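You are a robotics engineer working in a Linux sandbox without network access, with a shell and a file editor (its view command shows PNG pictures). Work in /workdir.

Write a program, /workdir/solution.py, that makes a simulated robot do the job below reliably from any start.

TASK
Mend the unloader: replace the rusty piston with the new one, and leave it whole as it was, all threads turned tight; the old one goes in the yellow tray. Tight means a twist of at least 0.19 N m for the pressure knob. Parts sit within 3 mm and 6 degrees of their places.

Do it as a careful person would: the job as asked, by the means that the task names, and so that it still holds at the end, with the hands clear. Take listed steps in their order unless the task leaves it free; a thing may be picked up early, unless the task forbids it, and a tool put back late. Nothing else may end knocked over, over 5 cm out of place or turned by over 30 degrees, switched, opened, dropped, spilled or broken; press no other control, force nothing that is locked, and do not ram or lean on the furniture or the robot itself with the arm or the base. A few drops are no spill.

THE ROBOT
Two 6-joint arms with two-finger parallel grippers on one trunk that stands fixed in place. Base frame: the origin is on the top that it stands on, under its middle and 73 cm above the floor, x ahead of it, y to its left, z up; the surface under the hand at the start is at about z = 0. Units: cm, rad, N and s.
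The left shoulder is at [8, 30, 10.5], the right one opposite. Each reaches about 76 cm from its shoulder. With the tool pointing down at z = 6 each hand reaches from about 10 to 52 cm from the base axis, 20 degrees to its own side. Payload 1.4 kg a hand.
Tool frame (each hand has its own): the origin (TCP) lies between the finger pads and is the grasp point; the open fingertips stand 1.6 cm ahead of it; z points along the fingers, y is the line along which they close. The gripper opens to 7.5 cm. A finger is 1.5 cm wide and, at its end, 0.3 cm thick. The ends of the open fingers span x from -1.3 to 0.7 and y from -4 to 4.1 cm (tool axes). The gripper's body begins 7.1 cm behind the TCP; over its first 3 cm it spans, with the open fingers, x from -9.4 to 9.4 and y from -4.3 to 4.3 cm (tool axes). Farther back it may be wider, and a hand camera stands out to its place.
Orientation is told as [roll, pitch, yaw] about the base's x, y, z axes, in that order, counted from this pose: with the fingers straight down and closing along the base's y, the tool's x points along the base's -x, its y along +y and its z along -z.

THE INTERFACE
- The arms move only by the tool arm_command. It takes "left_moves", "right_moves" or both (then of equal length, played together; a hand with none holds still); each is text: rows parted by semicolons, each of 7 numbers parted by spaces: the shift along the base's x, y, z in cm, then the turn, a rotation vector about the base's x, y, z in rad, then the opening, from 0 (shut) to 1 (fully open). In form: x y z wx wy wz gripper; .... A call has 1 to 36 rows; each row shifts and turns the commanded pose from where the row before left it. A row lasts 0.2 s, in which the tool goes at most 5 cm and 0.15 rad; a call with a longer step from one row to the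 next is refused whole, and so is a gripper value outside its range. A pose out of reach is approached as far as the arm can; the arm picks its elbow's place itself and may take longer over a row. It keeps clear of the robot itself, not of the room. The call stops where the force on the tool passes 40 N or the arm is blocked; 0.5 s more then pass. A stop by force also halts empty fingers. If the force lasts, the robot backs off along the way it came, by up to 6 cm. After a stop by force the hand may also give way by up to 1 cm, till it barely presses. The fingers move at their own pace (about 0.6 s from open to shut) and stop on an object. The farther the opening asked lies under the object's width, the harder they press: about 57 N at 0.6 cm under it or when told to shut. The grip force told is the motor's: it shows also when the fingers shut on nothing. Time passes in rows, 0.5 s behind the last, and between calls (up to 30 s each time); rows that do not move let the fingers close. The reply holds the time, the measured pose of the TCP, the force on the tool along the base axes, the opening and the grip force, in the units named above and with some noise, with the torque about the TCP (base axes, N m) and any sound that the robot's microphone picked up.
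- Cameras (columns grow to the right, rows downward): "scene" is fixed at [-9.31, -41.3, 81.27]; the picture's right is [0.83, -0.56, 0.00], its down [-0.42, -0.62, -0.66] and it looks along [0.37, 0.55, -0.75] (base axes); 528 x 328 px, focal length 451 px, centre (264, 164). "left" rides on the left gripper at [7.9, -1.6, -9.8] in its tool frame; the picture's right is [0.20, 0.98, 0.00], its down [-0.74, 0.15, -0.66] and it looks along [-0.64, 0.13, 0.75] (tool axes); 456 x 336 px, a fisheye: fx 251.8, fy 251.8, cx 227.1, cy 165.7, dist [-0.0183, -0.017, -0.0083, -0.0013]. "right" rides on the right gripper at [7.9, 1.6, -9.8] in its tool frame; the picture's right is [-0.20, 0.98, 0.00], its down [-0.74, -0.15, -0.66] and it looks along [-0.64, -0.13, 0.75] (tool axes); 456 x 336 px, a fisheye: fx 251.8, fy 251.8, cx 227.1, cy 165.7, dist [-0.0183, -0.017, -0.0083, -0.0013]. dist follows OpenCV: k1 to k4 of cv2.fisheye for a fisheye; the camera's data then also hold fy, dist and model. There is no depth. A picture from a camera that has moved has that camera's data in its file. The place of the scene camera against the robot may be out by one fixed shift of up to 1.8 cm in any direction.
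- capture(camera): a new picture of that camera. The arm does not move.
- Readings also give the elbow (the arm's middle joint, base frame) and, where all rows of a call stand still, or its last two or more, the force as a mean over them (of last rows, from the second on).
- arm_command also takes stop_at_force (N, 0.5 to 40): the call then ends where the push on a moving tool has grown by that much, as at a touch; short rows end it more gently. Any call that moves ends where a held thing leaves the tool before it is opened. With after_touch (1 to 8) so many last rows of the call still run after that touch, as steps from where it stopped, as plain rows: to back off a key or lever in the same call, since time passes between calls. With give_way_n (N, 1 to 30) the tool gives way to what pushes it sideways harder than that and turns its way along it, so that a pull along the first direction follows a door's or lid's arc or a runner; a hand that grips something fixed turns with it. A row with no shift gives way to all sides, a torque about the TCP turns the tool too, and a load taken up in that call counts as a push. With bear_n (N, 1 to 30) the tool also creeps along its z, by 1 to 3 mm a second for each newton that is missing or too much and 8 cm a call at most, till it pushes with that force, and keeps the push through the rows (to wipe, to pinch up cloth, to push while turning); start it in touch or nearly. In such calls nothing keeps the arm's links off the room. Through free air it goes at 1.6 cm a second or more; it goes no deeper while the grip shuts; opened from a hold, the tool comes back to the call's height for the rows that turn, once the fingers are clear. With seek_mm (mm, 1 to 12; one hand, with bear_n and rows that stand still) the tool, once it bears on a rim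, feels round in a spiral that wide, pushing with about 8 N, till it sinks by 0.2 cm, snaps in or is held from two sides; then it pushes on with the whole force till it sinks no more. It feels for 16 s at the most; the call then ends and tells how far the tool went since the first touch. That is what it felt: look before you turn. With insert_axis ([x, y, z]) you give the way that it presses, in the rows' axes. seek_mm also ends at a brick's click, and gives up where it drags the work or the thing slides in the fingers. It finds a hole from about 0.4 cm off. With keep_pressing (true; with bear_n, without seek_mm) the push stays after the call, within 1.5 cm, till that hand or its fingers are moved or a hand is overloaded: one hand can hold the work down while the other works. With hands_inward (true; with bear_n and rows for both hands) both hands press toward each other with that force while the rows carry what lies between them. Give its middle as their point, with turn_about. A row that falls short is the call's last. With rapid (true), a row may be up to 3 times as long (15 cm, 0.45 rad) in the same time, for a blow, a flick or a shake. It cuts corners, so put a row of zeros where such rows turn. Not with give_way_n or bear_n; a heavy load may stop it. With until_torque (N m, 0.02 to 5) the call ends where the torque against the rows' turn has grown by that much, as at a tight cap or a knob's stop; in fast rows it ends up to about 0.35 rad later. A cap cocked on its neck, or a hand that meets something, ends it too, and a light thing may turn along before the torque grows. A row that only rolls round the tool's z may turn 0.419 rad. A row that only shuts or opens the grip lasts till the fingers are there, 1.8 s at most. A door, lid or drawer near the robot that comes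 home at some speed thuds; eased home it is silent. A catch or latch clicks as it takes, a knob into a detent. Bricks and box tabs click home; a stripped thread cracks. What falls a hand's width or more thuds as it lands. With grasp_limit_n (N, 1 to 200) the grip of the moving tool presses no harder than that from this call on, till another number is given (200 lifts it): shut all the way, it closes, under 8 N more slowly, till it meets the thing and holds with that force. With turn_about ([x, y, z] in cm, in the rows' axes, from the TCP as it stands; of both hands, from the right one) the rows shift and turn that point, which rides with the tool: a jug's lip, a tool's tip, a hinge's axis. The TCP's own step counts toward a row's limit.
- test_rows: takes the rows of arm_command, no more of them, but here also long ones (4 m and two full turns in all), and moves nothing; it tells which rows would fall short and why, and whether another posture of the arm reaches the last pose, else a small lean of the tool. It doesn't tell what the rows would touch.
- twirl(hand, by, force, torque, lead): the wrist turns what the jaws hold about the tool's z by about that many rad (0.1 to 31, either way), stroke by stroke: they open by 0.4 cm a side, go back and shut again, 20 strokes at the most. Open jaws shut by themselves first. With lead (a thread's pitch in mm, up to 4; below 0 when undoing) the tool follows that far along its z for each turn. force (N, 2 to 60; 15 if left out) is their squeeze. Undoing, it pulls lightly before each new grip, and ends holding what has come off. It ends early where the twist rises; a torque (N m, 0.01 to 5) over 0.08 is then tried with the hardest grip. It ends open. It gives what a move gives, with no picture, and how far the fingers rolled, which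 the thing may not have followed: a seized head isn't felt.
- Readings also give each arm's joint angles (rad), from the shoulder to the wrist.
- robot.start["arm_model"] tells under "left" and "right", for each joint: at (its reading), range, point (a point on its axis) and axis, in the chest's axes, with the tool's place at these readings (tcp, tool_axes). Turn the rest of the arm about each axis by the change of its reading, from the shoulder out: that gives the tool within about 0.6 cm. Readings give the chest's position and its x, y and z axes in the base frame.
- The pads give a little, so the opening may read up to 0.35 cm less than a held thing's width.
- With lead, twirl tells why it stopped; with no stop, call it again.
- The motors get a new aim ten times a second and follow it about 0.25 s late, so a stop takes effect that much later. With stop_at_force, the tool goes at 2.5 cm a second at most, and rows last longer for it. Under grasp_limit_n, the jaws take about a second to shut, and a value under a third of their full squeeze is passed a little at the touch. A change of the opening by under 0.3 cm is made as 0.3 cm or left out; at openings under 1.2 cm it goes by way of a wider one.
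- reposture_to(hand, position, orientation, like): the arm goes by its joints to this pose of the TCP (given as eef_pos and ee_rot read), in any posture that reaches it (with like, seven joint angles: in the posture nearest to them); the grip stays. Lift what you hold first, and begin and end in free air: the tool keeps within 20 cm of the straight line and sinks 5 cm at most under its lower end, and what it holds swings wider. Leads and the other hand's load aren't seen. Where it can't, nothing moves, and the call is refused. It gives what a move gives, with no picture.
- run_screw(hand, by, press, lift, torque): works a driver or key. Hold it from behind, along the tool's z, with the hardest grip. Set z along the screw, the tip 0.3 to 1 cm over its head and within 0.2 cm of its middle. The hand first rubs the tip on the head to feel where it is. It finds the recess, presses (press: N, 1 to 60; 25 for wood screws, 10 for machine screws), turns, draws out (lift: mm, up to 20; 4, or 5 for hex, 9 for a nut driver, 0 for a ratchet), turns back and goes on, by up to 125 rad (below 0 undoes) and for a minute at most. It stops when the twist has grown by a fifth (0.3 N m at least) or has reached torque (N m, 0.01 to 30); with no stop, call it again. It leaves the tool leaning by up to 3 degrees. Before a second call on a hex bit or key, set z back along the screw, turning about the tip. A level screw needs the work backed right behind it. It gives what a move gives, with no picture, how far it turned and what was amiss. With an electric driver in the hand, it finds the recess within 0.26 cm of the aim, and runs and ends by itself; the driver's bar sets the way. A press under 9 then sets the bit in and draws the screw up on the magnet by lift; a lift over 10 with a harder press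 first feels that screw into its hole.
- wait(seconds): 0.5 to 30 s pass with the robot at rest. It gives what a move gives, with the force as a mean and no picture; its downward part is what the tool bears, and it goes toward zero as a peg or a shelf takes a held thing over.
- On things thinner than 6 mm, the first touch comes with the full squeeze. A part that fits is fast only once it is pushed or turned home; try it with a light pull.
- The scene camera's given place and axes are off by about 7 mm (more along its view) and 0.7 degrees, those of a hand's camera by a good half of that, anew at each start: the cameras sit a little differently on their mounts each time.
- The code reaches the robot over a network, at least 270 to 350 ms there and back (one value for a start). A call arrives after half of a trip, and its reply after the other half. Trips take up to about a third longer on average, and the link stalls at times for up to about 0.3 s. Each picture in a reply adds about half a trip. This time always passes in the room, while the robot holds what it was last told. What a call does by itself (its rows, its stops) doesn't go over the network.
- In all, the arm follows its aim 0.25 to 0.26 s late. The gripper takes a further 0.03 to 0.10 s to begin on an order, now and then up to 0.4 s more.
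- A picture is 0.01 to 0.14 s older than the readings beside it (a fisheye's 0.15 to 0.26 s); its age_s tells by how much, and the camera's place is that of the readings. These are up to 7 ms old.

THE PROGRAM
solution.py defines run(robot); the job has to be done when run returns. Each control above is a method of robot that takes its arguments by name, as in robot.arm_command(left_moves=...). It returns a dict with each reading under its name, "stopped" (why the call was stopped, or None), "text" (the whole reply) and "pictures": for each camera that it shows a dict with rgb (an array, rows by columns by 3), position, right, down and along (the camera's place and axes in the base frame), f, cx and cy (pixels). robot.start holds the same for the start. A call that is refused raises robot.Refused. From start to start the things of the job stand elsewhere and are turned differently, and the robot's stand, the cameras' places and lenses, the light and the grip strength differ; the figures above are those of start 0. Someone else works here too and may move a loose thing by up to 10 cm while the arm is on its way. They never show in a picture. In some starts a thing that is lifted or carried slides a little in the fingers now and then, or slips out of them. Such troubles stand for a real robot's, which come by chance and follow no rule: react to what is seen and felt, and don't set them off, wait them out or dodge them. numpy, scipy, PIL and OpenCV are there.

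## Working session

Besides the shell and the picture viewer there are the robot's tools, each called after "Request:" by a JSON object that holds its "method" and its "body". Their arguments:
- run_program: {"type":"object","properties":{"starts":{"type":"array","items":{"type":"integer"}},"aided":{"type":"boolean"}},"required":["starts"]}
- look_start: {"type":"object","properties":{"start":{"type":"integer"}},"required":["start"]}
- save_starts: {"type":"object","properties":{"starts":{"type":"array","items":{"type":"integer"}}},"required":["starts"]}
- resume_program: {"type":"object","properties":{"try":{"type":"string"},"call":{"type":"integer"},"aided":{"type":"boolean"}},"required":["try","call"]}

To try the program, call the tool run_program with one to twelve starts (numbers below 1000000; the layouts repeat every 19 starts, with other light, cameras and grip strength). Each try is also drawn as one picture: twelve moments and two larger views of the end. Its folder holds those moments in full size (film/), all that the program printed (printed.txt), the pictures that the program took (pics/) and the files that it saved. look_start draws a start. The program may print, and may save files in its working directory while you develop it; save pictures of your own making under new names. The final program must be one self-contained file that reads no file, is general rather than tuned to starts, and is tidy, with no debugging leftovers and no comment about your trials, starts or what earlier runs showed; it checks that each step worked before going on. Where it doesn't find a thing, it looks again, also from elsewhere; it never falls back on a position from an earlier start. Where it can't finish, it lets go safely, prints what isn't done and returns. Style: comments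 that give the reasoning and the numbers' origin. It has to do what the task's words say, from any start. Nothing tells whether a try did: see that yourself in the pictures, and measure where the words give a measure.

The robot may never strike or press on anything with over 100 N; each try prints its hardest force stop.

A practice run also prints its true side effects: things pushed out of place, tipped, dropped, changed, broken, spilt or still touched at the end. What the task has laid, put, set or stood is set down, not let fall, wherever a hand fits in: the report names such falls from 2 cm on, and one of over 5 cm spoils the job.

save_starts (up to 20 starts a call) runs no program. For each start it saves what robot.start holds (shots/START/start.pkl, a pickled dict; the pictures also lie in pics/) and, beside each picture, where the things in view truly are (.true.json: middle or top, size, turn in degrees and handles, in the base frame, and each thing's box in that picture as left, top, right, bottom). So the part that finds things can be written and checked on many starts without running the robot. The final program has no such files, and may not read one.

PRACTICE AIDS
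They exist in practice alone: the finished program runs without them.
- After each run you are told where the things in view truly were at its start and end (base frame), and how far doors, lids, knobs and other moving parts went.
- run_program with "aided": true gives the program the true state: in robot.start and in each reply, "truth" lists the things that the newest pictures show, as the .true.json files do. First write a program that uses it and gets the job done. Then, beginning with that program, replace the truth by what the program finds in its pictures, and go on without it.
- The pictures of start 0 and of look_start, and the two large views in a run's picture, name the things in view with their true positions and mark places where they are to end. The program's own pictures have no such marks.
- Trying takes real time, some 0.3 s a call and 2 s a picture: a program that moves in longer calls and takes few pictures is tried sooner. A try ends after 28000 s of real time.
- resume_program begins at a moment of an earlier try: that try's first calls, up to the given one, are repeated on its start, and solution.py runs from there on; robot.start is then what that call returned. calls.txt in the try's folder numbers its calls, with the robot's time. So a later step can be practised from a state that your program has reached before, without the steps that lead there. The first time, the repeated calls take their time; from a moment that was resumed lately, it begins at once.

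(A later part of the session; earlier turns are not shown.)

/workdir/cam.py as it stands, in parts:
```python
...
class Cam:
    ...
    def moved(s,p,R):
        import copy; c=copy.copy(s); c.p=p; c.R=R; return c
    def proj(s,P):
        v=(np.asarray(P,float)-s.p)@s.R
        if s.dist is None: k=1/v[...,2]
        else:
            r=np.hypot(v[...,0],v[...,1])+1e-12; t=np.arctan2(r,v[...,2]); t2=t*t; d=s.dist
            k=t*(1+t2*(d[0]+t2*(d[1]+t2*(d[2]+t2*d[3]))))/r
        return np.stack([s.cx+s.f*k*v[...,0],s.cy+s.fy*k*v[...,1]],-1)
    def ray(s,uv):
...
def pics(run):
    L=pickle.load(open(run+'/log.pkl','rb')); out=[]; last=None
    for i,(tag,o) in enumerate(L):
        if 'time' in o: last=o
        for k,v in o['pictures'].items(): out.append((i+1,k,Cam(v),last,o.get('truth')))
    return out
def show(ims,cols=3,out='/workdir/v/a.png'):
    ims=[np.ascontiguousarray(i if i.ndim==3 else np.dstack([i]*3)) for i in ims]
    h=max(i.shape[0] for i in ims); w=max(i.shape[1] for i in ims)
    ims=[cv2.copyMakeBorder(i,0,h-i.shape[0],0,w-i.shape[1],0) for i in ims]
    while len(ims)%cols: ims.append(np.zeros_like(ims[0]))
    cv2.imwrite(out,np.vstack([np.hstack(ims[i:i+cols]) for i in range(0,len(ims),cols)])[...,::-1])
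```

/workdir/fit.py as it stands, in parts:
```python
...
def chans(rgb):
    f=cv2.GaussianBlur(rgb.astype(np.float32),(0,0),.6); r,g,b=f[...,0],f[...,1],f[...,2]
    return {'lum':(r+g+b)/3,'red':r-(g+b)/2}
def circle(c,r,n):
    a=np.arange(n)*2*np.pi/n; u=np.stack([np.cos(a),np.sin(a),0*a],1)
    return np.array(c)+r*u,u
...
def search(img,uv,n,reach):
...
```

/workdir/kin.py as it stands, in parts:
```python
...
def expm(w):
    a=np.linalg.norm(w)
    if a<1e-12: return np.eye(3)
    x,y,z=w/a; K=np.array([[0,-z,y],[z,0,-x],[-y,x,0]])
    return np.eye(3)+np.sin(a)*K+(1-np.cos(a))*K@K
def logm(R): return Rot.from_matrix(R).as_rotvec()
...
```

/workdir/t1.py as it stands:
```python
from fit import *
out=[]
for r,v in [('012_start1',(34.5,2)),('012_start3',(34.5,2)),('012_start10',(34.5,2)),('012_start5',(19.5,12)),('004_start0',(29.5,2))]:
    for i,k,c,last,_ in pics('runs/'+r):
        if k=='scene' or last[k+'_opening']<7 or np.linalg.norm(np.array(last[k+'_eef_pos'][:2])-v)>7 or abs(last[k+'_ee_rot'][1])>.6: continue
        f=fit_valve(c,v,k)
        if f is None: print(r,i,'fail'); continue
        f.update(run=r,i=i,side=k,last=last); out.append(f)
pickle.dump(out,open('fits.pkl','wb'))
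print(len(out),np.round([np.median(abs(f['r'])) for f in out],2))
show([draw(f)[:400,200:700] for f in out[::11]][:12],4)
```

```bash
cd /workdir; sed -i "s/^G0=.*/G0=dict(hx=3.215,hy=5.617,pz=.3,bx=2.2,by=4.5,br=.576,bz=.515,rr=1.107,rz=10.35)/" fit.py; python3 t1.py >/dev/null; cat > t3.py <<'E'
from fit import *
from scipy.optimize import least_squares
np.set_printoptions(suppress=True,linewidth=200,precision=2)
F=pickle.load(open('fits.pkl','rb')); st=pickle.load(open('shots/0/start.pkl','rb'))
groups={}
for f in F:
    if np.mean(abs(f['r'])<.6)>.85: groups.setdefault((f['run'],f['side']),[]).append(f)
for (run,side),fs in groups.items():
    k=Kin(st,side)
    Q=[np.array(f['last'][side+'_joint angles'])[k.use] for f in fs]
    def model(x,f,q):
        p,R=k.fk(q); p2,R2=k.fk(q+x[:6]); c=f['c0']
        cp=R.T@(c.p+f['V']-p); cR=R.T@c.R
        return p2+R2@(cp+x[6:9])-f['V'],R2@expm(x[9:12])@cR
    def errs(x): 
        out=[]
        for f,q in zip(fs,Q):
            p,R=model(x,f,q); out.append(np.r_[f['cam'].p-p,logm(f['cam'].R@R.T)])
        return np.array(out)
    Ws=[np.linalg.cholesky(np.linalg.inv(np.linalg.inv(f['H'])*.5**2+np.diag([.05]*3+[.003]*3)**2)).T for f in fs]
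    s=least_squares(lambda x:np.r_[np.concatenate([W@e for W,e in zip(Ws,errs(x))]),x[:6]/.1,x[6:9]/.4,x[9:]/.007],np.zeros(12),loss='soft_l1')
    e=errs(s.x)
    # error at TCP
    et=np.array([ee[:3]+np.cross(ee[3:],k.fk(q)[0]-f['V']-f['cam'].p) for ee,f,q in zip(e,fs,Q)])
    print(run,side,len(fs),'dq deg',np.degrees(s.x[:6]),'mount',s.x[6:9],np.degrees(s.x[9:]),'rms tcp',et.std(0),'deg',np.degrees(e[:,3:].std(0)))
    if run=='012_start10':
        for f,a,b,q in zip(fs,et,e,Q): print('   ',f['i'],q,a,np.degrees(b[3:]))
E
python3 t3.py
```

```text
012_start1 left 16 dq deg [-0.41  2.16 -1.    1.52  1.8  -1.61] mount [-0.28  0.13 -0.4 ] [ 0.1   0.12 -0.01] rms tcp [0.11 0.09 0.1 ] deg [0.07 0.11 0.16]
012_start1 right 13 dq deg [-0.34  1.8   0.19  0.36  0.95  0.08] mount [-0.32 -0.14 -0.25] [-0.11  0.51  0.02] rms tcp [0.08 0.08 0.06] deg [0.1  0.13 0.12]
012_start3 left 16 dq deg [ 0.82  0.46 -0.47  0.36  2.27  0.47] mount [ 0.25 -0.26  0.36] [-0.    0.34  0.04] rms tcp [0.07 0.05 0.04] deg [0.06 0.1  0.14]
012_start3 right 13 dq deg [-2.38  3.57 -2.7   4.69 -0.32 -2.89] mount [ 0.69  0.22 -1.23] [-0.65  0.19 -0.08] rms tcp [0.08 0.16 0.11] deg [0.19 0.19 0.13]
012_start10 left 16 dq deg [-1.37  2.46 -1.4   2.22  0.16  0.7 ] mount [-0.06  0.16  0.01] [ 0.22  0.16 -0.03] rms tcp [0.11 0.11 0.1 ] deg [0.06 0.12 0.15]
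    8 [0.78 0.6  0.97 1.45 1.57 0.  ] [ 0.1  -0.03  0.06] [0.06 0.04 0.06]
    10 [ 0.86  0.57  1.04  1.45  1.58 -0.81] [ 0.03 -0.03 -0.05] [0.03 0.02 0.13]
    12 [ 0.89  0.49  1.17  1.46  1.57 -1.49] [-0.1   0.01 -0.14] [0.03 0.04 0.01]
    14 [ 0.92  0.31  1.4   1.42  1.57 -1.46] [-0.03  0.15 -0.29] [0.09 0.09 0.05]
    16 [ 0.97  0.56  1.03  1.46  1.58 -0.61] [ 0.09  0.14 -0.05] [0.02 0.12 0.01]
    18 [0.83 0.49 1.02 1.48 1.57 0.04] [-0.05 -0.01 -0.08] [ 0.09  0.08 -0.26]
    20 [ 0.73  0.67  0.85  1.46  1.57 -0.04] [-0.01 -0.25  0.12] [ 0.04 -0.   -0.22]
    22 [0.63 0.53 1.1  1.49 1.57 0.65] [-0.04 -0.15  0.05] [ 0.03 -0.25 -0.19]
    24 [0.81 0.56 1.02 1.49 1.57 0.84] [0.09 0.22 0.  ] [0.06 0.08 0.02]
    26 [0.67 0.53 1.13 1.49 1.57 1.49] [-0.14 -0.04  0.03] [ 0.03 -0.14 -0.21]
    29 [0.67 0.51 1.38 1.25 1.57 1.49] [-0.07 -0.06  0.02] [-0.   -0.07 -0.24]
    31 [0.7  0.64 1.17 1.33 1.57 0.73] [ 0.17 -0.01  0.1 ] [ 0.03 -0.1   0.02]
    33 [ 0.78  0.7   1.07  1.37  1.57 -0.  ] [ 0.27 -0.03  0.1 ] [-0.02 -0.2   0.22]
    35 [ 0.85  0.65  1.17  1.32  1.57 -0.72] [ 0.19 -0.04  0.04] [ 0.03 -0.14  0.11]
    37 [ 0.89  0.51  1.38  1.26  1.57 -1.49] [ 0.08  0.02 -0.09] [ 0.11 -0.23  0.15]
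    42 [ 0.89  0.51  1.38  1.25  1.57 -1.49] [ 0.02  0.04 -0.1 ] [ 0.26 -0.23  0.1 ]
012_start10 right 16 dq deg [-0.14  0.62 -0.59  1.17 -0.15 -1.28] mount [ 0.35  0.17 -0.03] [-0.4   0.15 -0.03] rms tcp [0.05 0.05 0.05] deg [0.08 0.11 0.15]
    58 [0.84 0.69 0.81 1.46 1.57 0.  ] [ 0.05 -0.04 -0.01] [-0.08  0.05 -0.13]
    60 [0.76 0.65 0.9  1.45 1.56 0.82] [-0.09  0.04  0.04] [-0.06 -0.12  0.11]
    62 [0.74 0.6  1.01 1.47 1.57 1.5 ] [0.01 0.01 0.02] [-0.04 -0.08  0.01]
    64 [0.85 0.56 1.04 1.48 1.56 1.61] [ 0.03 -0.08 -0.02] [-0.03  0.    0.03]
    66 [0.79 0.51 1.11 1.46 1.57 0.76] [-0.02  0.04  0.03] [-0.08 -0.07  0.01]
    68 [0.88 0.57 0.89 1.47 1.56 0.05] [ 0.06 -0.12 -0.11] [-0.23  0.24 -0.5 ]
    70 [ 0.8   0.76  0.71  1.46  1.57 -0.05] [-0.03  0.01  0.02] [ 0.03 -0.04  0.01]
    72 [ 0.97  0.78  0.68  1.47  1.59 -0.68] [ 0.1  -0.13 -0.11] [-0.02  0.17  0.19]
    74 [ 0.95  0.52  1.1   1.46  1.58 -0.7 ] [-0.08 -0.01  0.03] [0.09 0.03 0.07]
    76 [ 0.95  0.59  1.01  1.48  1.57 -1.49] [-0.08  0.03  0.  ] [ 0.08  0.03 -0.  ]
    79 [ 0.95  0.63  1.18  1.32  1.57 -1.5 ] [ 0.   -0.02 -0.07] [-0.12 -0.16 -0.19]
    81 [ 0.91  0.8   0.92  1.43  1.57 -0.74] [ 0.08  0.02 -0.04] [-0.05 -0.12 -0.02]
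    83 [0.84 0.84 0.84 1.44 1.57 0.  ] [ 0.05  0.04 -0.03] [-0.09  0.07 -0.05]
    85 [0.77 0.81 0.89 1.44 1.57 0.73] [0.06 0.04 0.03] [ 0.05 -0.08  0.01]
    87 [0.74 0.64 1.18 1.33 1.58 1.5 ] [-0.    0.02  0.03] [ 0.05 -0.07  0.1 ]
    92 [0.74 0.63 1.18 1.32 1.57 1.5 ] [0.   0.03 0.05] [ 0.03 -0.08  0.07]
012_start5 left 6 dq deg [ 3.97 -0.92  1.73 -3.42  0.83  1.16] mount [-0.27  0.15 -0.07] [-0.17  0.14 -0.03] rms tcp [0.15 0.16 0.07] deg [0.15 0.13 0.11]
004_start0 left 5 dq deg [-0.65 -0.41  0.71 -0.   -0.96  4.37] mount [ 0.15 -0.68  0.1 ] [-0.36  0.03  0.05] rms tcp [0.03 0.04 0.05] deg [0.06 0.06 0.13]
```

```bash
cd /workdir
python3 -c "
from cam import *
P=[p for p in pics('runs/012_start1')]
print([(p[0],p[1],p[3][p[1]+'_opening']) for p in P if p[1]!='scene' and p[3] and p[3][p[1]+'_opening']<7])
d={p[0]:p[2] for p in P}
ims=[]
def g(c): return cv2.resize((255*(c.rgb[100:300,60:400]/255.)**.55).astype(np.uint8),None,fx=2.6,fy=2.6,interpolation=cv2.INTER_CUBIC)
for i in (6,46,48,56): ims.append(g(d[i]))
show(ims,2)
"
```

```text
[(46, 'left', 0.0), (48, 'left', 3.01), (96, 'right', 0.0), (98, 'right', 3.01)]
```

View /workdir/v/a.png

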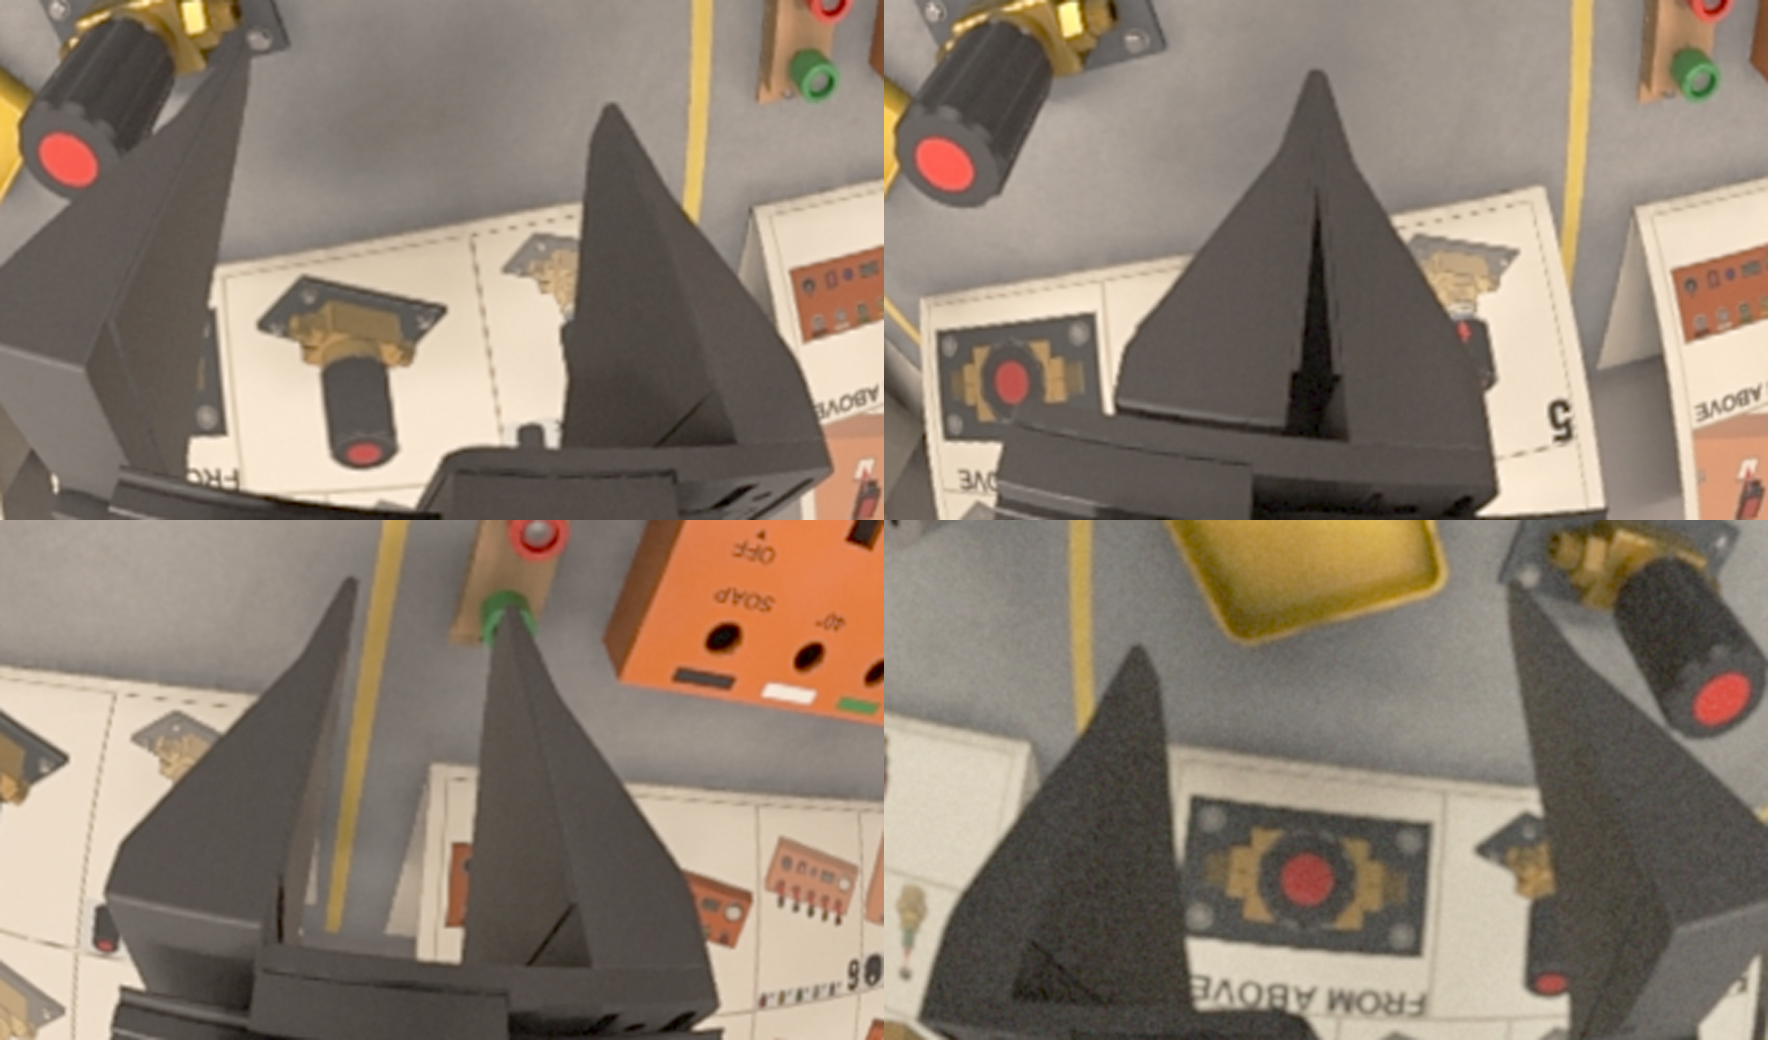

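```bash
cd /workdir; cat > t4.py <<'E'
from fit import *
np.set_printoptions(suppress=True,linewidth=200,precision=2)
def toolcam(c,last,side):
    R=rot(last[side+'_ee_rot']); p=np.array(last[side+'_eef_pos'])
    return c.moved(R.T@(c.p-p),R.T@c.R)
D=[]
for i in range(19):
    st=pickle.load(open(f'shots/{i}/start.pkl','rb'))
    for side in('left','right'): D.append((f'{i}{side}',side,toolcam(Cam(st['pictures'][side]),st,side),st[side+'_opening']))
for r in (1,3,10):
    for i,k,c,last,_ in pics(f'runs/012_start{r}'):
        if i in(6,8,46,48,56,58,96,98): D.append((f'{r}{k}',k,toolcam(c,last,k),last[k+'_opening']))
for s in('left','right'):
    print(s,np.mean([d[2].p for d in D[:38] if d[1]==s],0).round(3),np.std([d[2].p for d in D[:38] if d[1]==s],0), Rot.from_matrix([d[2].R for d in D[:38] if d[1]==s]).mean().as_matrix().T.round(4).tolist())
pickle.dump(D,open('fing.pkl','wb'))
# mean finger image, aligned by tips
ims=[]
for d in D[:12]:
    ims.append(cv2.resize((255*(d[2].rgb[95:215,110:350]/255.)**.6).astype(np.uint8),None,fx=1.5,fy=1.5))
show(ims,4)
c=[d for d in D if d[0]=='1left'][0][2]
def onplane(uv,ax,val):
    r=c.ray(uv); return c.p+r*(val-c.p[ax])/r[ax]
f=lambda x,y:(60+x/2.6,100+y/2.6)
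print('tips',onplane(f(245,45),2,1.6),onplane(f(610,102),2,1.6))
for p in[(248,70),(235,170),(213,290),(190,440)]: print('L in',onplane(f(*p),1,-3.75))
for p in[(595,125),(585,190),(577,300)]: print('R in',onplane(f(*p),1,3.75))
for p in[(205,100),(180,135),(100,195),(0,268)]: print('L out',onplane(f(*p),0,.5))
for p in[(640,150),(680,210),(730,280),(795,370)]: print('R out',onplane(f(*p),0,.5))
E
python3 t4.py
```

```text
left [ 7.86 -1.63 -9.82] [0.03 0.01 0.02] [[0.2029, 0.9792, 0.0], [-0.7384, 0.1531, -0.6567], [-0.6431, 0.1333, 0.7541]]
right [ 7.87  1.63 -9.79] [0.09 0.12 0.02] [[-0.2029, 0.9792, -0.0001], [-0.7385, -0.1531, -0.6566], [-0.643, -0.1332, 0.7542]]
tips [ 0.66 -4.12  1.6 ] [0.82 3.74 1.6 ]
L in [ 0.95 -3.75  0.28]
L in [-0.74 -3.75 -0.66]
L in [-1.94 -3.75 -2.67]
L in [-3.15 -3.75 -5.22]
R in [-0.02  3.75  1.86]
R in [-1.18  3.75  0.9 ]
R in [-2.6   3.75 -1.17]
L out [ 0.5  -4.45 -0.24]
L out [ 0.5  -4.61 -1.34]
L out [ 0.5  -5.47 -3.06]
L out [ 0.5  -6.51 -4.87]
R out [0.5  4.32 0.48]
R out [ 0.5   4.77 -1.24]
R out [ 0.5   5.36 -2.95]
R out [ 0.5   6.16 -4.91]
```

View /workdir/v/a.png

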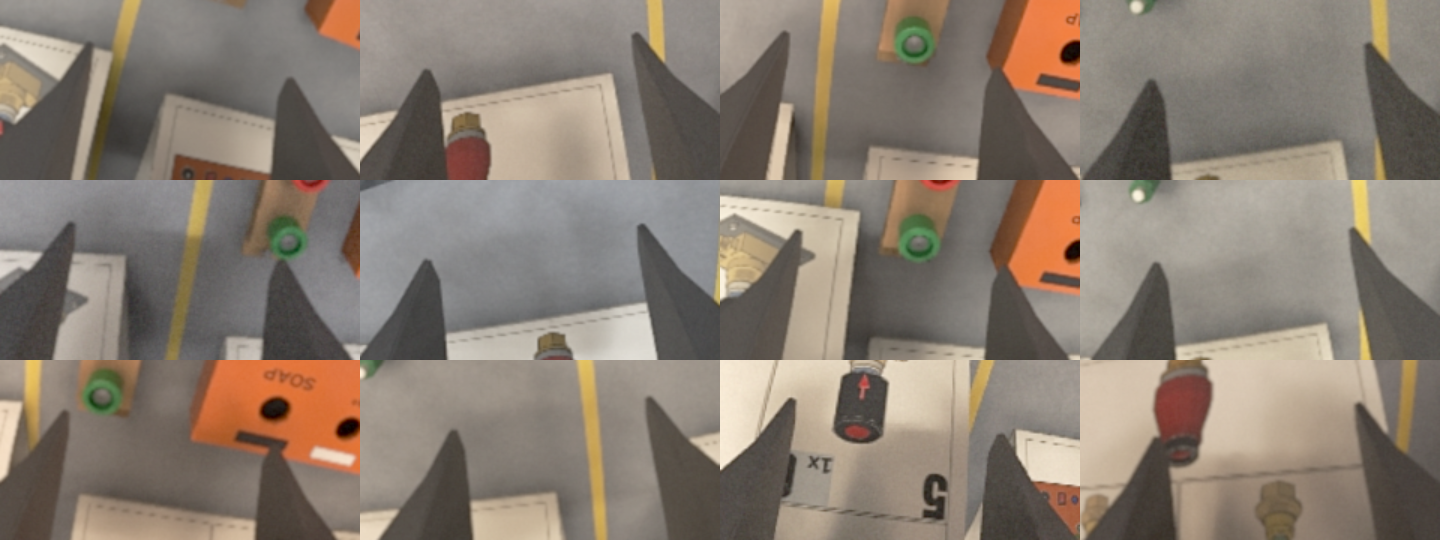

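```bash
cd /workdir; cat > t5.py <<'E'
from fit import *
from scipy.optimize import least_squares
np.set_printoptions(suppress=True,linewidth=200,precision=2)
D=pickle.load(open('fing.pkl','rb'))
NOM={'left':([7.86,-1.63,-9.81],[[0.2029,0.9792,0.0],[-0.7384,0.1531,-0.6567],[-0.6431,0.1333,0.7541]]),'right':([7.86,1.63,-9.81],[[-0.2029,0.9792,0.0],[-0.7384,-0.1531,-0.6567],[-0.6431,-0.1333,0.7541]])}
M0=np.array([[.6,2.6,-4.9],[.6,1.6,-3],[.6,.85,-1.3],[.6,.6,0],[.6,.25,1.55],[.55,0.02,1.6],[-.5,0,1.55],[-1.3,0,0],[-2.,0,-1.5],[-2.7,0,-3]])
NS=[8,8,6,7,2,4,7,7,7]
seg=np.concatenate([[i]*n for i,n in enumerate(NS)]); tt=np.concatenate([(np.arange(n)+.5)/n for n in NS])
def pts(M,op):
    P=M[seg]*(1-tt[:,None])+M[seg+1]*tt[:,None]+[0,op/2,0]; T=M[seg+1]-M[seg]
    return np.vstack([P,P*[1,-1,1]]),np.vstack([T,T*[1,-1,1]]),np.r_[np.ones(len(P)),-np.ones(len(P))]
def cam(d,x):
    p,R=NOM[d[1]]; R=Rot.from_matrix(np.array(R).T).as_matrix(); return d[2].moved(p+x[:3],expm(x[3:])@R)
def uvn(c,M,op):
    P,T,S=pts(M,op); uv=c.proj(P); t=c.proj(P+.01*T)-uv; t/=np.linalg.norm(t,axis=1)[:,None]
    return uv,np.stack([-t[:,1],t[:,0]],1)*S[:,None]
ids=sorted({d[0] for d in D}); X={i:np.zeros(6) for i in ids}; M=M0.copy()
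L=[chans(d[2].rgb)['lum'] for d in D]
for d,l in zip(D[:38],L):
    best=(-9,0); ll=np.log(cv2.GaussianBlur(l,(0,0),1)+8)
    for dx in np.arange(-.9,.91,.1):
      for dy in np.arange(-.7,.71,.07):
        for dz in(-.5,0,.5):
            x=np.r_[np.array([.74,0,.66])*dx+np.array([-.64,0,.75])*dz+[0,dy,0],0,0,0]; uv,n=uvn(cam(d,x),M,d[3]); a=(uv+2.5*n).astype(np.float32)[None]; b=(uv-2.5*n).astype(np.float32)[None]
            s=np.clip(cv2.remap(ll,a[...,0],a[...,1],1)-cv2.remap(ll,b[...,0],b[...,1],1),-.5,.5).mean()
            if s>best[0]: best=(s,x)
    X[d[0]]=best[1]
for reach in(5,4,3,2,2,2):
    meas=[]
    for d,l in zip(D,L):
        uv,n=uvn(cam(d,X[d[0]]),M,d[3]); o,g=search(l,uv,n,reach); w=np.clip((g-2)/8,0,1)
        if d[3]<1: w*=np.tile(seg<4,2)
        meas.append((uv+o[:,None]*n,n,w))
    for it in range(3):
        nM=M.size; N=nM+6*len(ids); H=np.zeros((N,N)); b=np.zeros(N); rs=[]
        for d,(tg,n,w) in zip(D,meas):
            k=nM+6*ids.index(d[0]); idx=np.r_[np.arange(nM),k+np.arange(6)]; x0=np.r_[M.ravel(),X[d[0]]]
            f=lambda x:((cam(d,x[nM:]).proj(pts(x[:nM].reshape(-1,3),d[3])[0])-tg)*n).sum(1)
            r=f(x0); J=np.stack([(f(x0+e*1e-4)-r)/1e-4 for e in np.eye(len(x0))],1); ww=w/(1+(r/(.3*reach))**2)/.6**2
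            H[np.ix_(idx,idx)]+=J.T@(J*ww[:,None]); b[idx]+=J.T@(ww*r); rs.append(np.median(abs(r[w>.5])))
        pw=np.r_[np.tile([1/.3**2,1/.3**2,1/.02**2],len(M)),np.tile([1/.25**2]*3+[1/.005**2]*3,len(ids))]
        cur=np.r_[(M-M0).ravel(),np.concatenate([X[i] for i in ids])]
        s=-np.linalg.solve(H+np.diag(pw),b+pw*cur); M+=s[:nM].reshape(-1,3)
        for j,i in enumerate(ids): X[i]=X[i]+s[nM+6*j:nM+6*j+6]
    print(reach,np.median(rs),np.max(rs))
print(M); A=np.array([X[i] for i in ids]); print(A.mean(0),A.std(0)*[1,1,1,57,57,57])
for i in['0left','1left','1right','3left','3right','10left','10right','5left']: print(i,X[i]*[1,1,1,57,57,57])
pickle.dump((M,X),open('fingM.pkl','wb'))
ims=[]
for d in [D[0],D[3],D[11],D[40],D[41],D[53]]:
    im=cv2.resize(d[2].rgb,None,fx=2,fy=2,interpolation=cv2.INTER_CUBIC)
    for u in uvn(cam(d,X[d[0]]),M,d[3])[0]: cv2.circle(im,tuple(np.round((u+.5)*2-.5).astype(int)),1,(0,255,0),-1)
    ims.append(im[200:500,130:780])
show(ims,3)
E
time python3 t5.py
```

```text
5 0.1460631620384321 0.9480592313803712
4 0.11780114442958978 0.7766277674437374
3 0.1064403980223368 0.7945587972616107
2 0.10112473657277135 0.7420850778309331
2 0.10176199529533517 0.7688719391397081
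2 0.10178990252216884 0.7566824968072611
[[ 0.79  2.14 -4.9 ]
 [ 0.8   1.35 -3.  ]
 [ 0.77  0.66 -1.29]
 [ 0.74  0.46 -0.  ]
 [ 0.7   0.21  1.52]
 [ 0.56 -0.01  1.59]
 [-0.43 -0.03  1.54]
 [-1.76 -0.03  0.01]
 [-3.05  0.05 -1.5 ]
 [-4.37  0.14 -2.99]]
[ 0.04 -0.06  0.06 -0.    0.   -0.  ] [0.33 0.22 0.34 0.29 0.17 0.2 ]
0left [ 0.21 -0.6  -0.15  0.04 -0.02 -0.05]
1left [-0.3   0.32  0.19  0.13 -0.09  0.33]
1right [-0.23 -0.23  0.69 -0.27  0.29 -0.17]
3left [ 0.27 -0.23  0.3   0.21  0.13  0.02]
3right [ 0.65  0.03 -0.36 -0.81  0.04 -0.05]
10left [-0.14  0.31  0.68  0.28  0.05  0.07]
10right [ 0.41  0.02 -0.09 -0.51  0.04 -0.38]
5left [-0.08 -0.01  0.13 -0.05  0.12  0.01]
real	0m12.032s
user	0m12.122s
sys	0m0.076s
```

View /workdir/v/a.png

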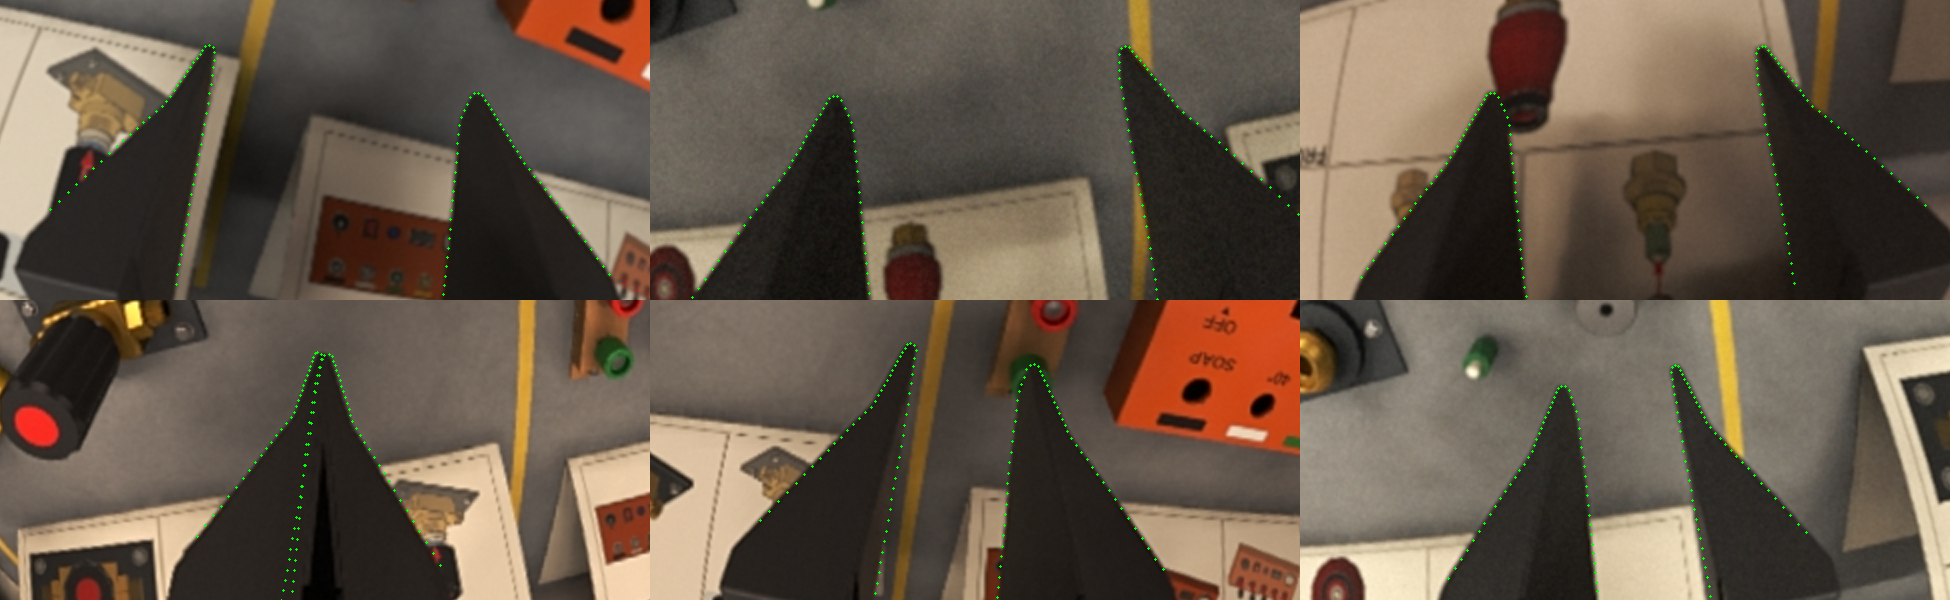

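```bash
cd /workdir
cat > t6.py <<'E'
from fit import *
from scipy.optimize import least_squares
np.set_printoptions(suppress=True,linewidth=200,precision=2)
F=pickle.load(open('fits.pkl','rb')); st=pickle.load(open('shots/0/start.pkl','rb')); M,X=pickle.load(open('fingM.pkl','rb'))
NOM={'left':([7.86,-1.63,-9.81],[[0.2029,0.9792,0.0],[-0.7384,0.1531,-0.6567],[-0.6431,0.1333,0.7541]]),'right':([7.86,1.63,-9.81],[[-0.2029,0.9792,0.0],[-0.7384,-0.1531,-0.6567],[-0.6431,-0.1333,0.7541]])}
groups={}
for f in F:
    if np.mean(abs(f['r'])<.6)>.85 and '012' in f['run'] and 'start5' not in f['run']: groups.setdefault((f['run'],f['side']),[]).append(f)
for name,pri in [('dq',[.1]*6+[1e-4]*3+[1e-5]*3+[1e-4]*3+[1e-6]*3+[1e-5]),('dq+base',[.1]*6+[1]*3+[1e-5]*3+[1e-4]*3+[1e-6]*3+[1e-5]),('dq+base+rot',[.1]*6+[1]*3+[.01]*3+[1e-4]*3+[1e-6]*3+[1e-5]),('dq+base+rot+tool',[.1]*6+[1]*3+[.01]*3+[.5]*3+[1e-6]*3+[1e-5]),('dq+base+rot+grav',[.1]*6+[1]*3+[.01]*3+[1e-4]*3+[.002]*3+[1e-5]),('dq+base+rot+scale',[.1]*6+[1]*3+[.01]*3+[1e-4]*3+[1e-6]*3+[.02])]:
  print(name)
  for (run,side),fs in groups.items():
    k=Kin(st,side); mx=X[run.split('start')[1]+side]; np_,nR=NOM[side]; nR=Rot.from_matrix(np.array(nR).T).as_matrix()
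    pre=[]
    for f in fs:
        c=f['c0']; R=c.R@nR.T; p=c.p+f['V']-R@np_; q=k.ik(p,R,np.array(f['last'][side+'_joint angles'])[k.use]); P=k.fk(q,True)[3]
        g=np.array([np.hypot(*(P[3]-P[1])[:2]),np.hypot(*(P[3]-P[2])[:2]),0])
        pre.append((q,g))
    gm=np.mean([g for _,g in pre],0)
    def errs(x):
        out=[];tc=[]
        for f,(q,g) in zip(fs,pre):
            dq=x[:6].copy(); dq[1:4]+=x[15:18]*(g-gm)
            p,R=k.fk(q+dq); R=R@expm(x[9:12]); p=p+x[6:9]+R@x[12:15]
            cp=p+R@(np_+mx[:3])-f['V']; cR=R@expm(mx[3:])@nR
            e=np.r_[f['cam'].p*(1+x[18])-cp,logm(f['cam'].R@cR.T)]; out.append(e); tc.append(e[:3]+np.cross(e[3:],p-f['V']-cp))
        return np.array(out),np.array(tc)
    Ws=[np.linalg.cholesky(np.linalg.inv(np.linalg.inv(f['H'])*.5**2+np.diag([.05]*3+[.003]*3)**2)).T for f in fs]
    pri=np.array(pri)
    s=least_squares(lambda u:np.r_[np.concatenate([W@e for W,e in zip(Ws,errs(u*pri)[0])]),u],np.zeros(19),loss='soft_l1'); x=s.x*pri
    e,et=errs(x)
    print('  ',run[4:],side[0],'dq',np.degrees(x[:6]).round(1),'base',x[6:9],'rot',np.degrees(x[9:12]).round(1),x[12:15] if 'tool' in name else '',np.degrees(x[15:17]) if 'grav' in name else '',x[18].round(3),'rms',np.sqrt((et**2).mean(0)),np.degrees(np.sqrt((e[:,3:]**2).mean(0))))
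E
time python3 t6.py
```

```text
dq
   start1 l dq [-0.3  2.3 -2.6  3.   1.8 -1.1] base [ 0. -0.  0.] rot [-0. -0. -0.]   -0.0 rms [0.09 0.16 0.1 ] [0.16 0.17 0.17]
   start1 r dq [-0.3  2.5 -3.1  3.1  1.   0.4] base [0. 0. 0.] rot [-0. -0. -0.]   0.0 rms [0.1  0.11 0.08] [0.15 0.23 0.12]
   start3 l dq [ 0.9  0.5 -0.4  0.3  2.4  0.5] base [ 0. -0. -0.] rot [-0.  0. -0.]   0.0 rms [0.08 0.06 0.05] [0.17 0.2  0.14]
   start3 r dq [-2.2  4.4 -6.   7.3 -0.3 -2.7] base [0. 0. 0.] rot [-0.  0. -0.]   0.0 rms [0.08 0.23 0.13] [0.2  0.27 0.16]
   start10 l dq [-1.3  2.5 -3.   3.8  0.2  0.9] base [ 0. -0.  0.] rot [ 0. -0. -0.]   -0.0 rms [0.08 0.18 0.11] [0.09 0.16 0.16]
   start10 r dq [-0.1  0.8 -0.7  1.2 -0.1 -0.8] base [ 0. -0. -0.] rot [-0. -0. -0.]   0.0 rms [0.07 0.06 0.05] [0.13 0.14 0.16]
dq+base
   start1 l dq [ 0.5  0.2  0.6  2.   1.8 -0.3] base [ 0.96 -0.15 -0.06] rot [ 0.  0. -0.]   -0.0 rms [0.1  0.07 0.06] [0.18 0.15 0.16]
   start1 r dq [-0.1  0.6  0.1  1.7  1.   0.6] base [0.53 0.32 0.03] rot [-0. -0.  0.]   0.0 rms [0.08 0.06 0.04] [0.15 0.23 0.12]
   start3 l dq [ 0.8 -0.  -0.1  0.5  2.4  0.4] base [ 0.1  -0.21 -0.23] rot [0. 0. 0.]   0.0 rms [0.07 0.05 0.05] [0.17 0.2  0.14]
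   start3 r dq [ 0.3  0.8 -0.7  5.6 -0.4 -0.2] base [ 2.19 -0.51 -0.34] rot [-0.  0. -0.]   0.0 rms [0.07 0.07 0.05] [0.22 0.23 0.14]
   start10 l dq [-0.3 -0.2  0.6  3.   0.2  1.9] base [ 1.25 -0.23 -0.34] rot [-0.  0.  0.]   -0.0 rms [0.07 0.06 0.05] [0.12 0.13 0.15]
   start10 r dq [ 0.3  0.6 -0.6  1.3 -0.1 -0.5] base [ 0.27 -0.14 -0.09] rot [-0.  0.  0.]   0.0 rms [0.07 0.05 0.05] [0.14 0.13 0.16]
dq+base+rot
   start1 l dq [ 0.1  0.1  0.6  2.1  1.8 -0.2] base [ 0.78 -0.38 -0.21] rot [-0.   0.2  0.6]   -0.0 rms [0.09 0.07 0.06] [0.1  0.11 0.16]
   start1 r dq [-0.2  0.5  0.1  1.7  0.9  0.5] base [ 0.44  0.39 -0.1 ] rot [ 0.2  0.3 -0.1]   0.0 rms [0.08 0.06 0.04] [0.11 0.13 0.12]
   start3 l dq [ 0.4 -0.1 -0.2  0.6  2.3  0.3] base [-0.06 -0.38 -0.35] rot [-0.2  0.2  0.3]   -0.0 rms [0.05 0.06 0.04] [0.06 0.11 0.14]
   start3 r dq [-0.4  0.5 -0.6  5.6 -0.4 -0.5] base [ 1.87 -0.17 -0.46] rot [ 0.2  0.2 -0.4]   0.0 rms [0.06 0.06 0.04] [0.17 0.14 0.13]
   start10 l dq [-0.5 -0.3  0.5  3.   0.2  1.9] base [ 1.16 -0.35 -0.41] rot [-0.1  0.1  0.2]   -0.0 rms [0.07 0.06 0.05] [0.09 0.11 0.15]
   start10 r dq [-0.1  0.4 -0.4  1.1 -0.1 -0.4] base [ 0.07  0.07 -0.14] rot [ 0.1  0.1 -0.5]   0.0 rms [0.06 0.05 0.05] [0.08 0.11 0.15]
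dq+base+rot+tool
   start1 l dq [-0.2  0.1  0.7  1.9  1.8 -1. ] base [ 0.66 -0.47 -0.28] rot [-0.   0.2  0. ] [ 0.02 -0.08 -0.15]  0.0 rms [0.09 0.07 0.06] [0.1  0.12 0.16]
   start1 r dq [-0.3  0.2  0.7  1.4  1.   0.3] base [ 0.45  0.42 -0.4 ] rot [0.2 0.2 0. ] [-0.08  0.02 -0.39]  -0.0 rms [0.05 0.05 0.04] [0.1  0.13 0.12]
   start3 l dq [ 0.2 -0.1 -0.2  0.6  2.3 -0.1] base [-0.13 -0.45 -0.4 ] rot [-0.2  0.2  0. ] [ 0.   -0.04 -0.06]  -0.0 rms [0.05 0.06 0.04] [0.06 0.11 0.14]
   start3 r dq [-0.7  0.5 -0.7  5.8 -0.4 -1.2] base [ 1.72 -0.01 -0.48] rot [ 0.2  0.2 -0. ] [-0.01  0.06  0.07]  0.0 rms [0.06 0.06 0.04] [0.17 0.14 0.13]
   start10 l dq [-0.7 -0.2  0.6  2.9  0.2  1.5] base [ 1.06 -0.4  -0.42] rot [-0.1  0.1 -0. ] [ 0.02 -0.04 -0.11]  0.0 rms [0.07 0.06 0.05] [0.09 0.12 0.15]
   start10 r dq [-0.3  0.2 -0.2  1.2 -0.2 -1.1] base [-0.    0.2  -0.34] rot [ 0.1  0.1 -0. ] [-0.04  0.06 -0.15]  0.0 rms [0.05 0.05 0.05] [0.08 0.11 0.15]
dq+base+rot+grav
   start1 l dq [ 0.1  0.1  0.6  2.   1.8 -0.2] base [ 0.76 -0.38 -0.17] rot [-0.   0.2  0.6]  [-0.   -0.05] -0.0 rms [0.09 0.07 0.06] [0.1  0.11 0.16]
   start1 r dq [-0.3  0.3  0.4  1.6  0.9  0.5] base [ 0.46  0.44 -0.07] rot [ 0.2  0.3 -0.1]  [ 0.01 -0.03] 0.0 rms [0.08 0.06 0.04] [0.11 0.13 0.12]
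   start3 l dq [ 0.4 -0.3  0.1  0.6  2.3  0.4] base [-0.01 -0.44 -0.37] rot [-0.2  0.2  0.3]  [ 0.01 -0.04] 0.0 rms [0.05 0.06 0.04] [0.07 0.11 0.14]
   start3 r dq [-0.3  0.7 -0.6  5.4 -0.5 -0.5] base [ 1.86 -0.24 -0.35] rot [ 0.2  0.2 -0.4]  [-0.01 -0.07] 0.0 rms [0.06 0.06 0.05] [0.16 0.13 0.13]
   start10 l dq [-0.5 -0.4  0.7  3.   0.2  1.9] base [ 1.17 -0.36 -0.39] rot [-0.1  0.1  0.3]  [ 0.   -0.05] -0.0 rms [0.07 0.06 0.05] [0.1  0.11 0.15]
   start10 r dq [-0.2  0.2  0.2  0.8 -0.1 -0.4] base [ 0.11  0.13 -0.06] rot [ 0.1  0.1 -0.5]  [ 0.02 -0.12] 0.0 rms [0.06 0.05 0.04] [0.08 0.1  0.15]
dq+base+rot+scale
   start1 l dq [ 0.1  0.1  0.6  2.   1.8 -0.2] base [ 0.77 -0.38 -0.21] rot [-0.   0.2  0.6]   -0.001 rms [0.09 0.07 0.06] [0.1  0.11 0.16]
   start1 r dq [-0.2  0.5 -0.1  2.   0.9  0.6] base [ 0.45  0.32 -0.03] rot [ 0.2  0.2 -0.2]   0.006 rms [0.06 0.05 0.05] [0.11 0.13 0.12]
   start3 l dq [ 0.4 -0.1 -0.2  0.6  2.3  0.3] base [-0.06 -0.38 -0.35] rot [-0.2  0.2  0.3]   -0.0 rms [0.05 0.06 0.04] [0.06 0.11 0.14]
   start3 r dq [-0.4  0.6 -0.7  5.7 -0.4 -0.4] base [ 1.87 -0.18 -0.44] rot [ 0.2  0.1 -0.5]   0.002 rms [0.06 0.06 0.04] [0.17 0.14 0.13]
   start10 l dq [-0.5 -0.3  0.6  3.   0.2  1.9] base [ 1.15 -0.35 -0.41] rot [-0.1  0.1  0.2]   -0.001 rms [0.07 0.06 0.05] [0.09 0.11 0.15]
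   start10 r dq [-0.1  0.4 -0.5  1.3 -0.1 -0.3] base [ 0.09  0.06 -0.14] rot [ 0.1  0.1 -0.6]   0.003 rms [0.05 0.04 0.05] [0.08 0.11 0.15]
real	0m24.340s
user	0m24.438s
sys	0m0.072s
```

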